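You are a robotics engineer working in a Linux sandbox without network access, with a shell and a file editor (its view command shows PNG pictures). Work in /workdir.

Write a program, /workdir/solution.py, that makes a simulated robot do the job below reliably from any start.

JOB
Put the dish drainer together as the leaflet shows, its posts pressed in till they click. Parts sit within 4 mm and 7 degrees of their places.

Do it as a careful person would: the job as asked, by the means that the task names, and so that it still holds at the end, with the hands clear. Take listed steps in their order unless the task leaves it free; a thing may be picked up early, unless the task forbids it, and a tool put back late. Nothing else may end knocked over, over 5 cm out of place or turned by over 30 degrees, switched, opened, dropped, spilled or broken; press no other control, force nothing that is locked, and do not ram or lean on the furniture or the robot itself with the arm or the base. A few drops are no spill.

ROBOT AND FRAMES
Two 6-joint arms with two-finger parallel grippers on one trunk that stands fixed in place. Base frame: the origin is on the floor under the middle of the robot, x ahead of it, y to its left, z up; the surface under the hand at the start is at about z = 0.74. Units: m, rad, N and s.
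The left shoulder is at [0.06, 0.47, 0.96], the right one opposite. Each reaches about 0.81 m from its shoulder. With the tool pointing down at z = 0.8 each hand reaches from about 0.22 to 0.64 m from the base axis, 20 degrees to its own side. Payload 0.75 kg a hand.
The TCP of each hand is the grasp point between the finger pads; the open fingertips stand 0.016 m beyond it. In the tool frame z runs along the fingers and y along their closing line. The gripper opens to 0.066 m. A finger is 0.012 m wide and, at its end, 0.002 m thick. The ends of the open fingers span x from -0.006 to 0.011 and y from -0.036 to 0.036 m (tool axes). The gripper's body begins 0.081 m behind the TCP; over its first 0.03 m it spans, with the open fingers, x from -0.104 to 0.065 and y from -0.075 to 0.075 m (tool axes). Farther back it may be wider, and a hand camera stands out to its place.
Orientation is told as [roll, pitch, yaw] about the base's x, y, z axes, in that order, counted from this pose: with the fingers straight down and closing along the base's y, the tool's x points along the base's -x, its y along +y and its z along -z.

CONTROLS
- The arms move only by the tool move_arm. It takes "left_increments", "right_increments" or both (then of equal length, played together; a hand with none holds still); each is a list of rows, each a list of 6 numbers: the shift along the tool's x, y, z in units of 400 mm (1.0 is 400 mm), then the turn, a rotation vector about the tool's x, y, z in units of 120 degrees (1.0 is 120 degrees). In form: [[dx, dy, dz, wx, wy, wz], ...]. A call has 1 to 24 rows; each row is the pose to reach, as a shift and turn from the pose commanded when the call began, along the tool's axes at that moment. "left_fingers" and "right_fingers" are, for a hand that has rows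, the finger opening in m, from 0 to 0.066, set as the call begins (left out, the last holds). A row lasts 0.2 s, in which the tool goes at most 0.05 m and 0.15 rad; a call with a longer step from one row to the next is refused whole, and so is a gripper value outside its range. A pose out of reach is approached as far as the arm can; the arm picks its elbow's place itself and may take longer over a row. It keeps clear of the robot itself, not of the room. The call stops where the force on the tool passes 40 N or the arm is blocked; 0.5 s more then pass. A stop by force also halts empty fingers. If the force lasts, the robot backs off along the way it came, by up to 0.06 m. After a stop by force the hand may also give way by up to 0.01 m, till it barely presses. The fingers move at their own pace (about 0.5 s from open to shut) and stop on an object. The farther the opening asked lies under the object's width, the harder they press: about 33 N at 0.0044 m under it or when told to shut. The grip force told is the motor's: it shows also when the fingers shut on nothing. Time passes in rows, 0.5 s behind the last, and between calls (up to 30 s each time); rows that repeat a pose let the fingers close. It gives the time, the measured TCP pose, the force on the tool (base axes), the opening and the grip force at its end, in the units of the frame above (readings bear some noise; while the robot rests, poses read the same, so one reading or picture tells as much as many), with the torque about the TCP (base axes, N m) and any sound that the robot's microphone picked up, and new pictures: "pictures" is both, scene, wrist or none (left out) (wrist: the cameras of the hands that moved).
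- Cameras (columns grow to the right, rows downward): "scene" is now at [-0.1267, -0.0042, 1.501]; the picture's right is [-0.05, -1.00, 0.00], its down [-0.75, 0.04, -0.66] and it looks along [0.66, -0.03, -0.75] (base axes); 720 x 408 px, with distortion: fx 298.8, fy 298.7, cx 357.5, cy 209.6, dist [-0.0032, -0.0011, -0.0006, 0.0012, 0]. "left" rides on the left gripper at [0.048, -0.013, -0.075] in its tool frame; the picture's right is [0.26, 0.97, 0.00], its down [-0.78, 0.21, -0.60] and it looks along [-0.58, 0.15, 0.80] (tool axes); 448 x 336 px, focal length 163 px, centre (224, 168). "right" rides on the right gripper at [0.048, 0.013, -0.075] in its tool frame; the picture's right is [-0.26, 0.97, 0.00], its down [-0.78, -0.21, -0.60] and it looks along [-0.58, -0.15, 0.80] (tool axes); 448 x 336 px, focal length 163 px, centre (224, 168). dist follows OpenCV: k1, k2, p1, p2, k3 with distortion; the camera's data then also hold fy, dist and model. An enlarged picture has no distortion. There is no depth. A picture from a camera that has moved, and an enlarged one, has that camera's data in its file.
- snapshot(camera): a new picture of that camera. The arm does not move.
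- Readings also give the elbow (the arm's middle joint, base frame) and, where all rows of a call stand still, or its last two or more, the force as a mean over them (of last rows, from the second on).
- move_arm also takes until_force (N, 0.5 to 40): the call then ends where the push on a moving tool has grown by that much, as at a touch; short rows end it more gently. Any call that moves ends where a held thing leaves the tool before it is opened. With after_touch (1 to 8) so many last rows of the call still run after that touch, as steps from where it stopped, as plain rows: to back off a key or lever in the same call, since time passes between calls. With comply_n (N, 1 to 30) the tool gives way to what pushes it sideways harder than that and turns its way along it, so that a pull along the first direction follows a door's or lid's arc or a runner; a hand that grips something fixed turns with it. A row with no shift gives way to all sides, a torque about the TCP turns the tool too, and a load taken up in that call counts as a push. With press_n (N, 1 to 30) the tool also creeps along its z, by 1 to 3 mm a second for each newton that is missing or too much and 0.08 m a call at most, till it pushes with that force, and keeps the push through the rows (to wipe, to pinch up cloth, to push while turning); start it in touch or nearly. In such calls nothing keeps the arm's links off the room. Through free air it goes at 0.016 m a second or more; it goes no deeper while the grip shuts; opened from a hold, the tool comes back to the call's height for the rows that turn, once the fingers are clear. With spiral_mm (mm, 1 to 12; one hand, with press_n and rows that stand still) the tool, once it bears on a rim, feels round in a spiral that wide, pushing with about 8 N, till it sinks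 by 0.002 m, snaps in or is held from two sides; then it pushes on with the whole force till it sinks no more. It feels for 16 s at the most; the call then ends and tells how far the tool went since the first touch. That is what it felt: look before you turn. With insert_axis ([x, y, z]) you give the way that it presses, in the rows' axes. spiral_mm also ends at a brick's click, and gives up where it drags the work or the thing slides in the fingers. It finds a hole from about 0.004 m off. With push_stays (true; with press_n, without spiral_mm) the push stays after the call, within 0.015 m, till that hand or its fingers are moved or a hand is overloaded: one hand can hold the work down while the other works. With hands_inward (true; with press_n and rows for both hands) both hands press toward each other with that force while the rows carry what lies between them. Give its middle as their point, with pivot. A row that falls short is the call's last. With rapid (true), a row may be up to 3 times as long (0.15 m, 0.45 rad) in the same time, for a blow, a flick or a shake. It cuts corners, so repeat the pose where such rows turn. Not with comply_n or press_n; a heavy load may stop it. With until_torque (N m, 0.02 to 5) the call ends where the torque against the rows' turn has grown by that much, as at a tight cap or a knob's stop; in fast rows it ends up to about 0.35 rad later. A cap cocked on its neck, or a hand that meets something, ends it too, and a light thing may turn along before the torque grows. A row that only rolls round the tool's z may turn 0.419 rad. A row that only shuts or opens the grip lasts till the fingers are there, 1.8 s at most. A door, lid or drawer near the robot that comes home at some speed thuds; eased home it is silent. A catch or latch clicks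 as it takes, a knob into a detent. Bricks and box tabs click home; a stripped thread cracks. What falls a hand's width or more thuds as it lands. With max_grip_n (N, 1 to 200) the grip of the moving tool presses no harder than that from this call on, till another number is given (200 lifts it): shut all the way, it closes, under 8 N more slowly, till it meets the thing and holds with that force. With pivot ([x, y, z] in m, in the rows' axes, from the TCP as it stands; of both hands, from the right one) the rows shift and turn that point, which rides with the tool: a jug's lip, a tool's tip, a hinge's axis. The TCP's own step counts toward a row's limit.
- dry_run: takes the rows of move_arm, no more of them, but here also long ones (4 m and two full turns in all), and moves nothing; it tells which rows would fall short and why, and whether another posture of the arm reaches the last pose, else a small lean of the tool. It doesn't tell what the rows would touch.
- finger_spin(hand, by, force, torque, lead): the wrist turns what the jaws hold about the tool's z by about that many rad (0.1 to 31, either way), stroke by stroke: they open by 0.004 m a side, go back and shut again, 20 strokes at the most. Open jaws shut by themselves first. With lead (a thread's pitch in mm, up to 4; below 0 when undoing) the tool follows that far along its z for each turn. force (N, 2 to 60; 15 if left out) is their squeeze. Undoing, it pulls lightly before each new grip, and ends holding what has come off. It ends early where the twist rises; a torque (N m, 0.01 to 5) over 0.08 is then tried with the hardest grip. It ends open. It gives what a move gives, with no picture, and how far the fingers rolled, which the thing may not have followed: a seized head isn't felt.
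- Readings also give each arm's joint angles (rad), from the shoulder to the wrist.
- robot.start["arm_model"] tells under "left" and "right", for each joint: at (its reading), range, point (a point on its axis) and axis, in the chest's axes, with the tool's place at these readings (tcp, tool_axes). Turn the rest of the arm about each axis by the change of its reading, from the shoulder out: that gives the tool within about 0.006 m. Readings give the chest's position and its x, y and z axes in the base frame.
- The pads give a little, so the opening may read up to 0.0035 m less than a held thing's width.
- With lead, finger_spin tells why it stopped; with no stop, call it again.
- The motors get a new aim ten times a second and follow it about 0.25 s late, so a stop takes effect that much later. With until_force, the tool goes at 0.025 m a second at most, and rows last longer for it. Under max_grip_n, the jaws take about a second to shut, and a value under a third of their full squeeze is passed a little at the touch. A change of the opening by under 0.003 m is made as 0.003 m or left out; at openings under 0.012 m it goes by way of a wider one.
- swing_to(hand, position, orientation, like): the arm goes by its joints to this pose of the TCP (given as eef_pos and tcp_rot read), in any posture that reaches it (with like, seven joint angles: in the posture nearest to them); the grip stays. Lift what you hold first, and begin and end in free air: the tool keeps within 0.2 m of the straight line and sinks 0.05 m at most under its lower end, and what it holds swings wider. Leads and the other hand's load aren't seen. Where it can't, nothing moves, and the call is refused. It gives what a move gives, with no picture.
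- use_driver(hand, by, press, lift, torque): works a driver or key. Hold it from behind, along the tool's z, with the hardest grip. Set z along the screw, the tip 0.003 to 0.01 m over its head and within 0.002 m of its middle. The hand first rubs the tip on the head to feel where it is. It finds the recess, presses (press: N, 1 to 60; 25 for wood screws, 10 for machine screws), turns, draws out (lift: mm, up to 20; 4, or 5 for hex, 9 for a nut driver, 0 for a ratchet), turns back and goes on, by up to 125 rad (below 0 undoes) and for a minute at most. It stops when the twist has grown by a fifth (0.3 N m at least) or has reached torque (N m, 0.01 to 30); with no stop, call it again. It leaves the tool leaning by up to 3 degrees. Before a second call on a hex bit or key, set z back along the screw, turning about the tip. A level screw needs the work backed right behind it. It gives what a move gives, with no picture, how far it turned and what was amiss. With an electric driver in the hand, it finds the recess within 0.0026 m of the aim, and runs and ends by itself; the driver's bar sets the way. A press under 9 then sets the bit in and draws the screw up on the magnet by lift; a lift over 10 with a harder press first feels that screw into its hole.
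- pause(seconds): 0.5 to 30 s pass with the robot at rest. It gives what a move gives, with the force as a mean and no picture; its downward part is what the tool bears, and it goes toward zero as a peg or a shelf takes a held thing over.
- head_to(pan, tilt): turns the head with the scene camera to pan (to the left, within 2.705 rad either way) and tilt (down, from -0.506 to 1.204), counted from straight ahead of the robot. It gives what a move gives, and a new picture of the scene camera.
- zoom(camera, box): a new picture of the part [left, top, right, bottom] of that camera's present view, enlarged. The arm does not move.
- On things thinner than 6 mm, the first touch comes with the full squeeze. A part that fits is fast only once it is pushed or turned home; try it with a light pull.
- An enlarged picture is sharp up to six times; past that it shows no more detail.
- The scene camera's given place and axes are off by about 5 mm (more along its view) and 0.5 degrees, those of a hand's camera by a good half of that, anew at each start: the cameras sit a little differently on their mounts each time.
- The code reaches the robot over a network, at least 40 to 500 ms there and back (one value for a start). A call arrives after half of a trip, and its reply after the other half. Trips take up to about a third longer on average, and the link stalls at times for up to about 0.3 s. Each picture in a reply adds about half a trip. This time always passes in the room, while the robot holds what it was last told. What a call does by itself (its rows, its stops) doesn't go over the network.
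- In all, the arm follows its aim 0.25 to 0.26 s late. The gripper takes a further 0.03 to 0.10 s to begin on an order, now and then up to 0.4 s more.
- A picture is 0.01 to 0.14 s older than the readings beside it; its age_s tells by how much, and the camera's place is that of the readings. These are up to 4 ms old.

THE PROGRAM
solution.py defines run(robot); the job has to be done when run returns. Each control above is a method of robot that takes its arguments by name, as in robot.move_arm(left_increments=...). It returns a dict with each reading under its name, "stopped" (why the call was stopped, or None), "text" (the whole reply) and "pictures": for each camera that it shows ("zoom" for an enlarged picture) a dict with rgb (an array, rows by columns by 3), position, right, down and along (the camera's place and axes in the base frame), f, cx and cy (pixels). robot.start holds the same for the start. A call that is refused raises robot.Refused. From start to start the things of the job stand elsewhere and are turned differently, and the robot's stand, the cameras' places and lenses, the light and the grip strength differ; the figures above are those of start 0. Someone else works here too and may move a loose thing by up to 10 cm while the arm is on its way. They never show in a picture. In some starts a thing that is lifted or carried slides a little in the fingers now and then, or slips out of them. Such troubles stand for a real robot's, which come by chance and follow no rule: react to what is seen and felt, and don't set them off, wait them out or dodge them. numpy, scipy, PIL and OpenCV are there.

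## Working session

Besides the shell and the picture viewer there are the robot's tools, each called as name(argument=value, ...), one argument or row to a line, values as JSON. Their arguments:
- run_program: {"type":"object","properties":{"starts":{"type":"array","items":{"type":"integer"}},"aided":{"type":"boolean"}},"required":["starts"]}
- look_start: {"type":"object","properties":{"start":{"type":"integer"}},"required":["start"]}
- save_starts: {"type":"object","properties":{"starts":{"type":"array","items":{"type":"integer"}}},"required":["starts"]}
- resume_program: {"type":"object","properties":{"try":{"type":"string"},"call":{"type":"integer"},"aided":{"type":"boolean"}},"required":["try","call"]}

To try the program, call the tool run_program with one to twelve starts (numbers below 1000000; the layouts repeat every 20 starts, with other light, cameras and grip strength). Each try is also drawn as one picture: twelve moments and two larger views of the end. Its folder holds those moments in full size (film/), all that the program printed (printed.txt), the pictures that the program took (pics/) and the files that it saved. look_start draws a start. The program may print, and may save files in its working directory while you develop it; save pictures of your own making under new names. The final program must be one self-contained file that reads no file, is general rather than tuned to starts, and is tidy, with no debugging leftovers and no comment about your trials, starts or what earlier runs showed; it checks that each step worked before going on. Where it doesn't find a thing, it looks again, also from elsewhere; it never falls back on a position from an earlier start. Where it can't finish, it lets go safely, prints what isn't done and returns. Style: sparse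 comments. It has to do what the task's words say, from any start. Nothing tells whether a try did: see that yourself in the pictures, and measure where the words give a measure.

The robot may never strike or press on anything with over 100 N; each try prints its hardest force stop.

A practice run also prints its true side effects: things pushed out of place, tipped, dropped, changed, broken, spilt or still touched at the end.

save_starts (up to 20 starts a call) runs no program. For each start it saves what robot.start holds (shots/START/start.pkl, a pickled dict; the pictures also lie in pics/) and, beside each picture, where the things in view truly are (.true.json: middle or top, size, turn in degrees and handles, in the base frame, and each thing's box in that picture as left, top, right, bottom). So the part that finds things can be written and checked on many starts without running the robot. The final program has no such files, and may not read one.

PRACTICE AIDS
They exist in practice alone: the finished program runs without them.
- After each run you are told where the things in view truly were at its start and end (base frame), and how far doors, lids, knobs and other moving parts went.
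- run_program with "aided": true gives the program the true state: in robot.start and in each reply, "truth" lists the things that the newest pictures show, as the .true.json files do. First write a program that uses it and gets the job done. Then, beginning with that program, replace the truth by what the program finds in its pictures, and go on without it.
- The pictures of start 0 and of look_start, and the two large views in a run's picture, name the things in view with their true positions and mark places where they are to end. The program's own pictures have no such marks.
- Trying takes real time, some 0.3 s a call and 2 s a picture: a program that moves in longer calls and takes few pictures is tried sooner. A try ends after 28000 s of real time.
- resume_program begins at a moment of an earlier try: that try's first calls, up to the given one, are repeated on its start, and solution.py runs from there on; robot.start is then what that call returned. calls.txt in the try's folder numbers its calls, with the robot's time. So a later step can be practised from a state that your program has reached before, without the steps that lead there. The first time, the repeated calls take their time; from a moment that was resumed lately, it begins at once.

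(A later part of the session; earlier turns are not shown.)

```bash
cd /workdir; cat dev/s3_belief.py dev/s4_rig.py
```

```text
# ---------------------------------------------------------------- belief

def spread_of(shift_mm, turn_deg):
    return np.r_[np.broadcast_to(shift_mm, 3) * MM, np.broadcast_to(turn_deg, 3) * DEG]


class Belief:
    """One Gaussian over the calibrations (vectors) and the poses of things (frames)."""

    def __init__(self):
        self.value, self.index, self.cov = {}, {}, np.zeros((0, 0))

    def put(self, key, value, sigma):
        sigma = np.asarray(sigma, float)
        if key not in self.index:
            self.index[key] = slice(len(self.cov), len(self.cov) + len(sigma))
            self.cov = np.pad(self.cov, (0, len(sigma)))
        i = self.index[key]
        self.value[key] = value
        self.cov[i, :] = self.cov[:, i] = 0
        self.cov[i, i] = np.diag(sigma ** 2) if sigma.ndim == 1 else sigma

    def loosen(self, key, sigma):
        i = self.index[key]
        self.cov[i, i] += np.diag(sigma ** 2) if sigma.ndim == 1 else sigma

    def sigma(self, key):
        return np.sqrt(np.diag(self.cov)[self.index[key]])

    def stepped(self, key, dx):
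        v = self.value[key]
        return nudged(v, dx) if v.ndim == 2 else v + dx

    def jacobian(self, pose, keys):
        H = np.zeros((6, len(self.cov)))
        T = pose(self.value)
        for key in keys:
            i = self.index[key]
            for k, e in enumerate(np.eye(i.stop - i.start)):
                D = pose({**self.value, key: self.stepped(key, 1e-4 * e)})
                W = D[:3, :3] @ T[:3, :3].T
                H[:, i.start + k] = 1e4 * np.r_[D[:3, 3] - T[:3, 3], (W - W.T)[[2, 0, 1], [1, 2, 0]] / 2]
        return T, H

    def absorb(self, H, root, fit):
        """Takes in a fit of the quantity H.state + noise = root.x."""
        gain = np.linalg.solve(root, H @ self.cov).T
        dx = gain @ fit.x
        self.cov = self.cov - gain @ (np.eye(len(fit.x)) - fit.cov) @ gain.T
        for key, i in self.index.items():
            self.value[key] = self.stepped(key, dx[i])

    def snapshot(self):
        return dict(self.value), self.cov.copy()

    def restore(self, saved):
        self.value.update(saved[0])
        n = len(saved[1])
        self.cov[:n, :] = self.cov[:, :n] = 0
        self.cov[:n, :n] = saved[1]


# ---------------------------------------------------------------- arms

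JOINTS = [0, 1, 3, 4, 5, 6]


class Chain:
    """Kinematics of one arm as its motors tell it."""

    def __init__(self, model, chest):
        self.range = np.array(model["range"])[JOINTS]
        axis, point = unit(np.array(model["axis"])[JOINTS]), np.array(model["point"])[JOINTS] + chest
        T = np.eye(4)
        axes, points = [], []
        for a, p, q in zip(axis, point, np.array(model["at"])[JOINTS]):
            axes.append(T[:3, :3] @ a)
            points.append(apply(T, p))
            R = rot(-q * a)
            T = T @ frame(p - R @ p, R)
        T = T @ frame(np.array(model["tcp"]) + chest, Rotation.from_matrix(np.array(model["tool_axes"]).T).as_matrix())
        self.sign = np.sign([a[k] for a, k in zip(axes, (2, 1, 1, 2, 1, 2))])
        self.shoulder = points[1]
        self.upper = (points[2] - points[1]) * (1, 0, 1)
        self.fore = norm(points[4] - points[2])
        self.hand = norm(T[:3, 3] - points[4])
        self.tool = np.round(T[:3, :3])

    def links(self, q):
        a = q * self.sign
        R = rot(a[0] * EZ) @ rot(a[1] * EY)
        elbow = self.shoulder + R @ self.upper
        R = R @ rot(a[2] * EY)
        wrist = elbow + self.fore * R[:, 2]
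        R = R @ rot(a[3] * EZ) @ rot(a[4] * EY) @ rot(a[5] * EZ)
        return elbow, wrist, frame(wrist + self.hand * R[:, 2], R @ self.tool)

    def forward(self, q):
        return self.links(q)[2]

    def inverse(self, T):
        """Joints for one pose or a stack of them (elbow up, wrist bent down), and the wrist's distance."""
        d = T[..., :3, 3] - self.hand * T[..., :3, 2] - self.shoulder
        l1, l2, far = norm(self.upper), self.fore, norm(d)
        waist = np.arctan2(d[..., 1], d[..., 0])
        aim = np.arctan2(np.hypot(d[..., 0], d[..., 1]), d[..., 2])
        upper = aim - np.arccos(np.clip((l1 ** 2 + far ** 2 - l2 ** 2) / (2 * l1 * far), -1, 1))
        fore = aim + np.arccos(np.clip((l2 ** 2 + far ** 2 - l1 ** 2) / (2 * l2 * far), -1, 1))
        upper = upper - np.arctan2(self.upper[0], self.upper[2])
        arm = Rotation.from_euler("ZY", np.c_[np.ravel(waist), np.ravel(fore)]).as_matrix().reshape(T[..., :3, :3].shape)
        W = np.swapaxes(arm, -1, -2) @ T[..., :3, :3] @ self.tool.T
        roll, spin = np.arctan2(W[..., 1, 2], W[..., 0, 2]), np.arctan2(W[..., 2, 1], -W[..., 2, 0])
        bend = np.arccos(np.clip(W[..., 2, 2], -1, 1))
        return np.stack([waist, upper, fore - upper, roll, bend, spin], -1) * self.sign, far


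class Arm:
    """An arm whose true pose is its reading corrected by joint offsets and a shift of its base.

    Each joint stops short of its command by a dead band, which is learnt while moving
    and added to the commands.
    """

    def __init__(self, side, start, belief):
        self.name, self.belief, self.holder = side, belief, None
        self.out = 1 if side == "left" else -1
        self.chain = Chain(start["arm_model"][side], np.array(start["chest position"]))
        belief.put(side, np.zeros(15), np.r_[np.array([1.2, 0.6, 0.6, 3, 2.5, 3]) * DEG, [5 * MM] * 3, spread_of((2, 2, 4), 0.4)])
        self.read(start)
        self.whole = View(start["pictures"][side])
        self.mount = inv(self.reading) @ self.whole.told
        self.command = self.reading
        self.band = np.c_[[0, -8, 0, 0, 0, 0], [3, 17, 8, 1.5, 4, 3]] * 1e-3
        self.band_cov = np.array([np.diag(s) ** 2 for s in np.c_[[2, 8, 6, 3, 5, 2], [1.5, 6, 4, 1.5, 2, 2]] * 1e-3])
        self.lead = np.zeros(6)

    def read(self, reply):
        side = self.name
        R = Rotation.from_euler("xyz", reply[side + "_tcp_rot"]).as_matrix() @ DOWN
        self.reading = frame(reply[side + "_eef_pos"], R)
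        self.q = self.chain.inverse(self.reading)[0]
        self.force = np.array(reply[side + "_ft_force"], float)
        self.width = reply[side + "_grip_width"]

    def true(self, q, values=None):
        cal = (values or self.belief.value)[self.name]
        T = self.chain.forward(q + cal[:6])
        T[:3, 3] += cal[6:9]
        return T

    @property
    def pose(self):
        return self.true(self.q)

    def lens(self, values):
        return self.mount @ twist(values[self.name][9:])

    def joints(self, T):
        cal = self.belief.value[self.name]
        T = np.array(T)
        T[..., :3, 3] -= cal[6:9]
        q, far = self.chain.inverse(T)
        return q - cal[:6], far

    def comfort(self, T):
        """Joints for the pose or poses, and a cost that is infinite out of reach."""
        q, far = self.joints(T)
        lo, hi = self.chain.range.T
        ok = ((q > lo + 0.07) & (q < hi - 0.07)).all(-1) & (far < 0.592) & (far > 0.16)
        ok &= (q[..., 4] > 0.25) & (np.abs(q[..., 3]) < 1.45) & (np.abs(q[..., 0]) < 2.0)
        cost = (np.maximum(far - 0.565, 0) / 0.03) ** 2 + 0.4 * q[..., 3] ** 2 + (np.maximum(0.6 - q[..., 4], 0) / 0.35) ** 2
        return q, np.where(ok, cost, np.inf)

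    def slope(self, point):
        """How the tool's `point` and its orientation move with each joint."""
        here = self.pose @ frame(point)
        return 1e4 * np.array([gap(here, self.true(self.q + 1e-4 * u) @ frame(point)) for u in np.eye(6)]).T

    def edge(self, step):
        return self.band[:, 0] + np.sign(step) * self.band[:, 1]

    def correction(self, T, point, scale):
        """Joints that bring the tool's `point` near T; a joint that would add more scatter than it mends stays put."""
        miss = gap(self.pose @ frame(point), T @ frame(point)) / scale
        J = self.slope(point) / scale[:, None]
        best, least = np.zeros(6), miss @ miss
        for pattern in range(1, 64):
            on = (pattern >> np.arange(6)) % 2 > 0
            step = np.zeros(6)
            step[on] = np.linalg.lstsq(J[:, on], miss, rcond=None)[0]
            scatter = on * (8e-4 + 0.08 * np.abs(self.edge(step) - self.lead))
            cost = norm(J @ step - miss) ** 2 + norm(scatter * norm(J.T)) ** 2
            if cost < least:
                best, least = step, cost
        return self.q + best

    def rows(self, path, gentle):
        """The poses to command so that the joints go through `path`, with the dead bands taken up."""
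        poses, at = [self.command], self.q
        self.heading = np.zeros(6)
        for q in path:
            step = q - at
            self.heading = np.where(self.heading * step < 0, step, self.heading + step)
            lead = np.where(np.abs(self.heading) > 3e-4, self.edge(self.heading), self.lead)
            if gentle and np.abs(lead - self.lead).max() > 6e-3:
                poses += self.bridge(poses[-1], self.chain.forward(at + 0.3 * self.lead + 0.7 * lead))
            poses += self.bridge(poses[-1], self.chain.forward(q + lead))
            self.lead, at = lead, q
        return poses[1:]

    @staticmethod
    def bridge(A, B):
        x = gap(A, B)
        n = int(max(norm(x[:3]) / 0.048, norm(x[3:]) / 0.145)) + 1
        return [nudged(A, x * k / n) for k in range(1, n + 1)]

    def learn(self, travel):
        for j in range(6):
            P = self.band_cov[j] + np.diag([1.0, 0.5]) * (0.5 * self.band[j, 1]) ** 2 * min(travel, 1.0)
            if abs(self.heading[j]) > 8e-4:
                h = np.array([1, np.sign(self.heading[j])])
                gain = P @ h / (h @ P @ h + (1e-3 + 0.05 * self.band[j, 1]) ** 2)
                self.band[j] += gain * np.clip(self.lead[j] - h @ self.band[j], -0.015, 0.015)
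                self.band[j, 1] = np.clip(self.band[j, 1], 5e-4, 0.04)
                P = P - np.outer(gain, h @ P)
            self.band_cov[j] = P + np.diag([1.0, 0.3]) * (4e-4 + 0.02 * self.band[j, 1]) ** 2


# ---------------------------------------------------------------- moving and looking

class Thing:
    """Its pose is kept relative to its holder: an arm, another thing, or None for the room."""

    def __init__(self, name, shape):
        self.name, self.shape = name, shape
        self.known = False
        self.holder = self.seat = self.grasp = None

    def chain(self):
        links = [self]
        while links[-1].holder:
            links.append(links[-1].holder)
        return links


class Rig:
    """The robot's calls, and what its pictures tell about where things are."""

    def __init__(self, robot):
        self.robot = robot
        self.belief = Belief()
        self.belief.put("scene", np.zeros(6), spread_of(7, 0.6))
        self.arms = {side: Arm(side, robot.start, self.belief) for side in ("left", "right")}
        self.scene = View(robot.start["pictures"]["scene"])
        self.things = []
        self.clicks = 0

    def take(self, reply):
        for arm in self.arms.values():
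            arm.read(reply)
        self.clicks += "click" in reply["text"]
        return reply

    def send(self, poses, hold=0, width=None, **options):
        """Commands each arm in `poses` through its list; returns why the motion stopped, if it did."""
        total = max(map(len, poses.values())) + hold
        for first in range(0, total, 24):
            call = dict(options)
            for arm, P in poses.items():
                P = (P + P[-1:] * total)[first:min(first + 24, total)]
                steps = [untwist(inv(arm.command) @ T) / np.repeat([0.4, 120 * DEG], 3) for T in P]
                call[arm.name + "_increments"] = np.round(steps, 7).tolist()
                if width is not None and first == 0:
                    call[arm.name + "_fingers"] = float(np.clip(width, 0, 0.066))
                arm.command = P[-1]
            reply = self.take(self.robot.move_arm(**call))
            for arm in self.arms.values():
                if reply["stopped"] and arm in poses:
                    arm.command = arm.reading
                arm.lead = arm.chain.inverse(arm.command)[0] - arm.q
            if reply["stopped"]:
                return reply["stopped"]
        return None

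    def follow(self, arm, path, gentle=True, free=True, **options):
        """Takes the arm through a list of joint angles; in `free` air it learns its dead bands."""
        before = arm.q
        stopped = self.send({arm: arm.rows(path, gentle)}, hold=1, **options)
        if free and not stopped:
            arm.learn(norm(arm.q - before))
            self.belief.loosen(arm.name, np.r_[[2e-4] * 6, [0.3 * MM] * 3, np.zeros(6)] * np.sqrt(norm(arm.q - before)))
        return stopped

    @staticmethod
    def eased(n):
        t = np.arange(1, n + 1) / n
        return t * t * (3 - 2 * t)

    def joint_line(self, arm, q0, q1, pace=0.028):
        x = gap(arm.chain.forward(q0), arm.chain.forward(q1))
        n = int(max(norm(x[:3]) / pace, norm(x[3:]) / 0.09, np.abs(q1 - q0).max() / 0.1)) + 2
        return [q0 + (q1 - q0) * t for t in self.eased(n)]

    def straight(self, arm, T, pace=0.008, **options):
        x = gap(arm.pose, T)
        n = int(max(norm(x[:3]) / pace, norm(x[3:]) / 0.05)) + 2
        path = arm.joints(np.array([nudged(arm.pose, x * t) for t in self.eased(n)]))[0]
        return self.follow(arm, list(path), **options)

    def creep(self, arm, T, point, scale, **options):
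        q = arm.correction(T, point, scale)
        if np.abs(q - arm.q).max() > 0:
            return self.follow(arm, [arm.q + (q - arm.q) * t for t in (0.4, 0.8, 1.0)], **options)

    def grip(self, arm, width, rows=4, **options):
        return self.send({arm: [arm.command]}, hold=rows, width=width, **options)

    def put(self, thing, T, sigma, holder=None):
        """Sets the thing's pose in the room, and what it rides on."""
        thing.holder, thing.known = holder, True
        self.belief.put(thing.name, inv(self.where(holder)) @ T, sigma)

    def where(self, thing, values=None):
        values = values or self.belief.value
        if thing is None:
            return np.eye(4)
        if isinstance(thing, Arm):
            return thing.true(thing.q, values)
        return self.where(thing.holder, values) @ values[thing.name]

    def eye(self, camera, values=None):
        values = values or self.belief.value
        if camera == "scene":
            return nudged(self.scene.told, values["scene"])
        arm = self.arms[camera]
        return arm.true(arm.q, values) @ arm.lens(values)

    def view(self, camera, picture):
        view = View(picture)
        view.camera, view.pose = camera, self.eye(camera)
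        return view

    def zoom(self, camera, points, margin=0.02, most=5.5):
        """An enlarged picture that holds the world points, as far as the camera sees them."""
        whole = self.scene if camera == "scene" else self.arms[camera].whole
        P = apply(inv(self.eye(camera)), points)
        size = np.array([whole.w, whole.h], float)
        uv, pad = whole.pixels(P), margin * whole.f / np.maximum(P[:, 2:], 0.05)
        lo, hi = np.clip((uv - pad).min(0), 0, size), np.clip((uv + pad).max(0), 0, size)
        share = min(max(((hi - lo) / size).max(), 1 / most), 0.95)
        middle = np.clip((lo + hi) / 2, share * size / 2, size - share * size / 2)
        window = np.r_[middle - share * size / 2, middle + share * size / 2]
        return self.view(camera, self.robot.zoom(camera=camera, box=window.round(1).tolist())["pictures"]["zoom"])

    def robot_solids(self, camera):
        solids = []
        for side, arm in self.arms.items():
            solids += placed(arm.pose, Gripper.fingers(arm.width) + (Gripper.body if side != camera else []))
            elbow, wrist, _ = arm.chain.links(arm.q)
            solids.append(rod(elbow, wrist, 0.035))
        return solids

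    def blockers(self, view, but):
        solids = self.robot_solids(view.camera)
        for other in self.things:
            if other.known and other not in but:
                solids += placed(self.where(other), other.shape.solids)
        return placed(inv(self.eye(view.camera)), solids)

    def prior(self, view, thing):
        """The thing in the camera's frame, its slope by the state, and the noise beside the state."""
        camera = view.camera
        if thing.holder and thing.holder.name == camera:
            def pose(values):
                return inv(thing.holder.lens(values)) @ values[thing.name]
            shake = spread_of(0.05, 0.02)
        else:
            def pose(values):
                return inv(self.eye(camera, values)) @ self.where(thing, values)
            shake = spread_of(0.1, 0.005) if camera == "scene" else spread_of(0.2, 0.08)
        T, H = self.belief.jacobian(pose, {camera} | {link.name for link in thing.chain()})
        lever = np.eye(6)
        lever[:3, 3:] = np.cross(T[:3, 3], np.eye(3))
        noise = lever @ np.diag(shake ** 2) @ lever.T + np.diag(spread_of((0.2, 0.2, 0.2 + 1.5 * norm(T[:3, 3])), 0.12) ** 2)
        return T, H, noise

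    def match(self, views, thing, slack=None, tries=1500):
        """Fits the thing to the views, starting from the belief widened by `slack`; `accept` takes the result in."""
        priors = [self.prior(view, thing) for view in views]
        H = np.vstack([p[1] for p in priors])
        slack = np.zeros((6, 6)) if slack is None else slack
        own = H[:, self.belief.index[thing.name]]
        S = H @ self.belief.cov @ H.T + own @ slack @ own.T + block_diag(*[p[2] for p in priors])
        root = np.linalg.cholesky(S)
        sights = [Sight(view, thing.shape.visible, lambda x, T=p[0], L=root[6 * k:6 * k + 6]: nudged(T, L @ x), self.blockers(view, [thing]))
                  for k, (view, p) in enumerate(zip(views, priors))]
        fit = Fit(sights, np.ones(len(root))).find(tries)

        def accept():
            self.belief.loosen(thing.name, slack)
            self.belief.absorb(H, root, fit)
        fit.accept = accept
        fit.good = fit.support > thing.shape.trust and fit.count > 20
        return fit

    def play(self, thing, shift_mm, turn_deg, point=None):
        """A covariance for a thing that shifts and turns about `point`, by amounts along its own axes."""
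        R = self.belief.value[thing.name][:3, :3]
        L = block_diag(R, R)
        L[:3, 3:] = np.cross(R.T, -R @ (thing.shape.middle if point is None else point)).T
        return L @ np.diag(spread_of(shift_mm, turn_deg) ** 2) @ L.T

    def observe(self, views, thing, *slacks):
        """Updates the thing from the views, allowing it ever more play till it fits."""
        for k, slack in enumerate(slacks or [None]):
            fit = self.match(views, thing, slack, 1500 * (k + 1))
            note("  see", thing.name, [v.camera for v in views], k, fit)  # DEV
            if fit.good:
                fit.accept()
                return True
        return False

    def calibrate_fingers(self, arm):
        view = self.zoom(arm.name, apply(arm.pose, mm((0, -45, 0), (0, 45, 0), (0, 0, 16))), 0.012)
        T, H = self.belief.jacobian(lambda values: inv(arm.lens(values)), [arm.name])
        root = np.linalg.cholesky(H @ self.belief.cov @ H.T + np.diag(spread_of(0.3, 0.3) ** 2))
        edges = Gripper.edges(arm.width)
        fit = Fit([Sight(view, lambda eye: edges, lambda x: nudged(T, root @ x))], np.ones(6)).find(3000)
        note("  fingers", arm.name, fit)  # DEV
        if fit.support > 0.7:
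            self.belief.absorb(H, root, fit)
        return fit.support > 0.7
```

```bash
cd /workdir; cat dev/s5_plan.py dev/s6_find.py
```

```text
# ---------------------------------------------------------------- planning

class Trouble(Exception):
    pass


class Seat:
    """A place in a host; a part rises by `depth` mm before it is free of it."""

    def __init__(self, host, x, y, z, depth):
        self.host, self.pose, self.depth = host, frame(mm(x, y, z)), depth * MM


BACK = 0.05


class Room:
    """What a hand and its load have to keep clear of, as things stand."""

    def __init__(self, rig, arm, but=()):
        clouds, self.flats = [], list(rig.keep_out)
        for thing in rig.things:
            if thing.known and thing not in but and thing.holder is not arm:
                T = rig.where(thing)
                clouds.append(apply(T, thing.shape.cloud))
                self.flats += placed(T, thing.shape.flats)
        clouds += [apply(other.pose, Gripper.cloud(other.width)) for other in rig.arms.values() if arm and other is not arm]
        self.cloud = np.vstack(clouds + [np.zeros((0, 3))])

    def around(self, p, radius):
        return self.cloud[norm(self.cloud - p) < radius]

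    def floor(self, P):
        return min(P[:, 2].min() - TABLE, distance(P, self.flats))

    def clearance(self, T, width, load=None, cloud=None):
        """`load` is a shape and its pose in the tool's frame."""
        P = apply(inv(T), self.cloud if cloud is None else cloud)
        least = min(Gripper.distance(P, width), self.floor(apply(T, Gripper.outline(width))))
        if load:
            shape, held = load
            P = apply(inv(held), P)
            least = min(least, distance(P[norm(P - shape.middle) < 0.11], [shape.envelope]), self.floor(apply(T @ held, shape.hull)))
        return least


def crowding(clearance):
    return np.inf if clearance < 1.5 * MM else (max(9 * MM - clearance, 0) / (4 * MM)) ** 2


class Access:
    """What it costs each arm to hold a shape at a pose, by grasp and by turn of the shape's symmetry."""

    def __init__(self, rig, thing, pose, rise, grasps=None):
        self.grasps = grasps or thing.shape.grasps
        self.holds = np.array([thing.shape.turns @ g.pose for g in self.grasps])
        self.tools = pose @ self.holds
        self.lift = rise * pose[:3, 2]
        self.room = Room(rig, None, [thing])
        self.near = self.room.around(pose[:3, 3], 0.3)
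        self.own = thing.shape.cloud
        self.reach = {}
        for arm in rig.arms.values():
            stops = [self.tools, self.tools @ frame(-BACK * EZ), frame(self.lift) @ self.tools]
            self.reach[arm] = np.max([arm.comfort(T)[1] for T in stops], 0)
        self.fit = np.full(self.tools.shape[:2], np.nan)

    def check(self, f, s):
        g, T = self.grasps[f], self.tools[f, s]
        stops = ((T, g.opening), (along(T, -BACK / 2), g.opening), (along(T, -BACK), g.opening), (frame(self.lift) @ T, g.width))
        cost = 0.0
        for tool, width in stops:
            cost = max(cost, crowding(self.room.clearance(tool, width, cloud=self.near)))
            if np.isinf(cost):
                break
        self.fit[f, s] = cost

    def cost(self, arm):
        """Hopeful where the room has not been checked yet."""
        return self.reach[arm] + np.nan_to_num(self.fit, nan=0.0, posinf=np.inf)

    def checked(self, f, s):
        if not np.isnan(self.fit[f, s]):
            return True
        self.check(f, s)
        return False


class Planner(Rig):
    keep_out = ()
    PARK = (0.32, 0.55, 1.02)

    def other(self, arm):
        return next(a for a in self.arms.values() if a is not arm)

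    def load(self, arm):
        return next(((t.shape, self.belief.value[t.name]) for t in self.things if t.holder is arm), None)

    def rating(self, arm, shape):
        """The grasps' own costs, raised where the hand's camera would not see the part's feet."""
        if not hasattr(arm, "ratings"):
            arm.ratings = {}
        if shape not in arm.ratings:
            costs = []
            for g in shape.grasps:
                P = apply(inv(g.pose), shape.feet)
                seen = arm.whole.inside(arm.whole.pixels(apply(inv(arm.mount), P)), 8) & ~hidden(arm.mount[:3, 3], P, Gripper.fingers(g.width))
                fits = Gripper.distance(apply(inv(g.pose), shape.cloud), g.opening) > 3 * MM
                costs.append(g.cost + 1.2 * (1 - seen.mean()) + 1.5 * (not seen.any()) if fits else np.inf)
            arm.ratings[shape] = np.array(costs)
        return arm.ratings[shape]

    def direct(self, arm, shape, source, target):
        """The cheapest grasp that serves at both ends: (cost, grasp index, turn at the source)."""
        own = self.rating(arm, shape)
        while True:
            a, b = source.cost(arm), target.cost(arm)
            total = own + 0.6 * a.min(1) + b.min(1)
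            f = total.argmin()
            if np.isinf(total[f]) or (source.checked(f, a[f].argmin()) and target.checked(f, b[f].argmin())):
                return total[f], f, a[f].argmin()

    def shortlist(self, arm, access, own, weight):
        """Each grasp's cost at its best turn, and that turn, with the room checked for all that matter."""
        while True:
            c = access.cost(arm)
            total, turn = own + weight * c.min(1), c.argmin(1)
            worth = [f for f in np.argsort(total)[:40] if total[f] < total.min() + 6]
            if all([access.checked(f, turn[f]) for f in worth]):
                return [(total[f], f, turn[f]) for f in worth]

    def meetings(self, shape):
        centre = [(x, y, z) for x in (0.3, 0.38) for y in (-0.08, 0.0, 0.08) for z in (0.96,)]
        return np.array([flat(*c, yaw) @ frame(-shape.middle) for c in centre for yaw in np.arange(0, 2 * np.pi, np.pi / 6)])

    def relay(self, giver, shape, gives, target):
        """The cheapest hand-over among `gives` = [(cost, grasp, hold)]: (cost, which, meeting pose, taker's grasp, turn)."""
        taker = self.other(giver)
        takes = [(cost, f, s) for cost, f, _ in self.shortlist(taker, target, self.rating(taker, shape), 1.0) for s in range(shape.folds)]
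        if not gives or not takes:
            return (np.inf,) * 5
        meet = self.meetings(shape)[:, None]
        A, B = np.array([hold for _, _, hold in gives]), np.array([target.holds[f, s] for _, f, s in takes])
        a = [c for c, _, _ in gives] + 0.5 * np.maximum(giver.comfort(meet @ A)[1], giver.comfort(meet @ A @ frame(-BACK * EZ))[1])
        b = [c for c, _, _ in takes] + 0.5 * np.maximum(taker.comfort(meet @ B)[1], taker.comfort(meet @ B @ frame(-BACK * EZ))[1])
        best, at = np.full((len(A), len(B)), np.inf), np.zeros((len(A), len(B)), int)
        for m in range(len(meet)):
            total = a[m][:, None] + b[m]
            best, at = np.minimum(total, best), np.where(total < best, m, at)
        for *p, r in Gripper.core:
            for *q, t in Gripper.core:
                best[norm(apply_each(A, p)[:, None] - apply_each(B, q)) < r + t + 8 * MM] = np.inf
        found = (np.inf,) * 5
        clouds = [Gripper.cloud(g.opening) for _, g, _ in gives]
        for k in np.argsort(best, axis=None)[:3000]:
            i, j = np.unravel_index(k, best.shape)
            if best[i, j] >= found[0]:
                break
            _, f, s = takes[j]
            room = min(Gripper.distance(apply(inv(along(B[j], -u)) @ along(A[i], -v), clouds[i]), shape.grasps[f].opening)
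                       for u, v in ((0, 0), (BACK / 2, 0), (0, BACK / 2)))
            cost = best[i, j] + crowding(room - 5 * MM)
            if cost < found[0]:
                found = cost, i, meet[at[i, j], 0], f, s
        return found

    def lifted(self, arm, q, height, load):
        """Joints that put the hand and its load above `height`, drawn in as far as the reach needs."""
        T = arm.true(q)
        low = apply(T, Gripper.outline(arm.width))[:, 2].min()
        if load:
            low = min(low, apply(T @ load[1], load[0].hull)[:, 2].min())
        if low >= height:
            return q
        T = raised(T, height - low)
        inward = unit((arm.chain.shoulder - T[:3, 3]) * (1, 1, 0))
        for k in range(30):
            q, far = arm.joints(frame(0.005 * k * inward) @ T)
            if far < 0.59:
                break
        return q

    def route(self, arm, goal, width, margin):
        """Joint waypoints to `goal` by the lowest way that is clear."""
        room, load = Room(self, arm), self.load(arm)
        ends = [(arm.true(q)[:3, 3], room.clearance(arm.true(q), width, load)) for q in (arm.q, goal)]
        best = None
        for height in TABLE + np.array([0, 0.05, 0.07, 0.09, 0.11, 0.13, 0.15, 0.18, 0.22]):
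            stops = [arm.q, self.lifted(arm, arm.q, height, load), self.lifted(arm, goal, height, load), goal]
            short = 0.0
            for q0, q1 in zip(stops, stops[1:]):
                for q in self.joint_line(arm, q0, q1, 0.02) if q0 is not q1 else []:
                    T = arm.true(q)
                    need = min([margin] + [c - 1.5 * MM + 0.2 * norm(T[:2, 3] - p[:2]) for p, c in ends])
                    short = max(short, need - room.clearance(T, width, load))
            if best is None or short < max(best[0] - MM, 1e-9):
                best = short, stops
            if short <= 0:
                break
        note("  route", arm.name, "h %.2f short %.1f" % (height, best[0] / MM))  # DEV
        if best[0] > 0.6 * margin:
            raise Trouble("there is no clear way for the %s hand" % arm.name)
        return best[1]

    def travel(self, arm, T, width=None, margin=0.022):
        stops = self.route(arm, arm.joints(T)[0], max(arm.width, width or 0), margin)
        path = [q for q0, q1 in zip(stops, stops[1:]) if q0 is not q1 for q in self.joint_line(arm, q0, q1)]
        stopped = self.follow(arm, path, gentle=False, width=width)
        if stopped:
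            raise Trouble("the %s hand was stopped on its way" % arm.name)

    def park(self, arm):
        T = frame(np.array(self.PARK) * (1, arm.out, 1), DOWN)
        if norm(arm.pose[:3, 3] - T[:3, 3]) > 0.06:
            self.travel(arm, T)


# ---------------------------------------------------------------- finding things

def moved_edges(T, E):
    return np.c_[apply(T, E[:, :3]), E[:, 3:6] @ T[:3, :3].T, E[:, 6:9] @ T[:3, :3].T, E[:, 9:]]


def on_table(P):
    return (P[..., 0] > 0.17) & (P[..., 0] < 0.8) & (np.abs(P[..., 1]) < 0.66)


def scan(view, edges, shape, rests, keep):
    """The places on the table where a shape's edges meet most of the picture's."""
    radius = norm(shape.hull - shape.middle).max()
    centre = view.on_level((view.w / 2, view.h / 2), TABLE)[0]
    per_metre = view.f / norm(centre - view.pose[:3, 3])
    spread = min((4, 8, 16), key=lambda s: abs(np.log(s / per_metre / max(0.006, 0.07 * radius))))
    grid = np.mgrid[0:view.w:0.7 * spread, 0:view.h:0.7 * spread].reshape(2, -1).T
    back, found = inv(view.pose), []
    for rest, period in rests:
        middle = apply(rest, shape.middle)
        places = view.on_level(grid, middle[2])
        places = places[on_table(places) & (view.rays(grid)[:, 2] < -0.2)]
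        if not len(places):
            continue
        at = places.mean(0)
        shifts = ((places - at) @ back[:3, :3].T).astype(np.float32)
        for yaw in np.linspace(0, period, int(period * radius * per_metre / spread / 1.3) + 1, endpoint=False):
            T = flat(*at, yaw) @ frame(-middle) @ rest
            sight = Sight(view, edges, lambda x: back @ T)
            if sight.prepare(None) < 10:
                continue
            rows = slice(None, None, 1 + len(sight.E) // 110)
            P = apply(back @ T, sight.E[rows, :3]).astype(np.float32)
            score = sight.evidence(view.pixels(P + shifts[:, None]), spread, rows) / len(P)
            for _ in range(2):
                k = score.argmax()
                found.append((score[k], frame(places[k] - at) @ T))
                score[norm(places - places[k]) < 0.025] = -1
    best = []
    for score, T in sorted(found, key=lambda c: -c[0]):
        if len(best) < keep and all(norm(apply(T, shape.hull) - apply(U, shape.hull)).max() > 0.025 for _, U in best):
            best.append((score, T))
    return best


class Finder(Planner):
    def outline(self, thing):
        """The edges of a thing and of what stands in it."""
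        members = [(t.shape, self.belief.value[t.name]) for t in self.things if t.holder is thing]
        members.append((thing.shape, np.eye(4)))
        solids = [placed(T, shape.solids) for shape, T in members]

        def edges(eye):
            parts = [moved_edges(T, shape.visible(apply(inv(T), eye))) for shape, T in members]
            return np.vstack([E[~hidden(eye, E[:, :3], sum(solids[:k] + solids[k + 1:], []))] for k, E in enumerate(parts)])
        return edges

    def family(self, thing):
        return [t for t in self.things if thing in t.chain()]

    def overview(self):
        return [self.zoom("scene", [(x, y + s, TABLE) for x in (0.25, 0.72) for s in (-0.25, 0.25)], 0.0) for y in (0.33, 0.0, -0.33)]

    def candidates(self, thing, views, rests, loose):
        edges, shape, found = self.outline(thing), thing.shape, []
        rough = sorted(((score, T, view) for view in views for score, T in scan(view, edges, shape, rests, 5)), key=lambda c: -c[0])
        for _, T, view in rough[:6]:
            def pose(x, T=T):
                return nudged(T @ frame(shape.middle), x) @ frame(-shape.middle)
            sight = Sight(view, edges, lambda x: inv(view.pose) @ pose(x), self.blockers(view, self.family(thing)))
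            fit = Fit([sight], loose).search([8, 4, 2], 2000).refine()
            shown = fit.count / len(edges(apply(inv(pose(fit.x)), view.pose[:3, 3])))
            found.append((fit.support * min(1.0, 0.4 + shown), pose(fit.x)))
            note("  cand", thing.name, "%.2f" % _, found[-1][1][:3, 3], "%.0f" % (yaw_of(found[-1][1]) / DEG), fit)  # DEV
        return sorted(found, key=lambda c: -c[0])

    def locate(self, thing, views):
        """Looks for a thing that stands on the table, and confirms it in a closer picture."""
        shape = thing.shape
        large = bool(shape.floors)
        loose = spread_of((8, 8, 3), (0.5, 0.5, 3)) if large else spread_of((8, 8, 6), (7, 7, 6))
        rests = [(frame((0, 0, TABLE if large else TABLE + 0.01)), 2 * np.pi / shape.folds)]
        for support, T in self.candidates(thing, views, rests, loose)[:2]:
            if support < 0.7 * shape.trust:
                break
            saved = self.belief.snapshot()
            if large:
                eye = self.eye("scene")[:3, 3]
                p = eye + (T[:3, 3] - eye) * (TABLE - eye[2]) / (T[2, 3] - eye[2])
                self.put(thing, flat(*p, yaw_of(T)), spread_of((15, 15, 0.3), (0.05, 0.05, 2)))
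            else:
                self.put(thing, T, spread_of(6, 4))
            if self.observe([self.zoom("scene", apply(self.where(thing), shape.hull))], thing):
                for member in self.family(thing):
                    member.known = True
                return True
            self.belief.restore(saved)
        for member in self.family(thing):
            member.known = False
        return False
```

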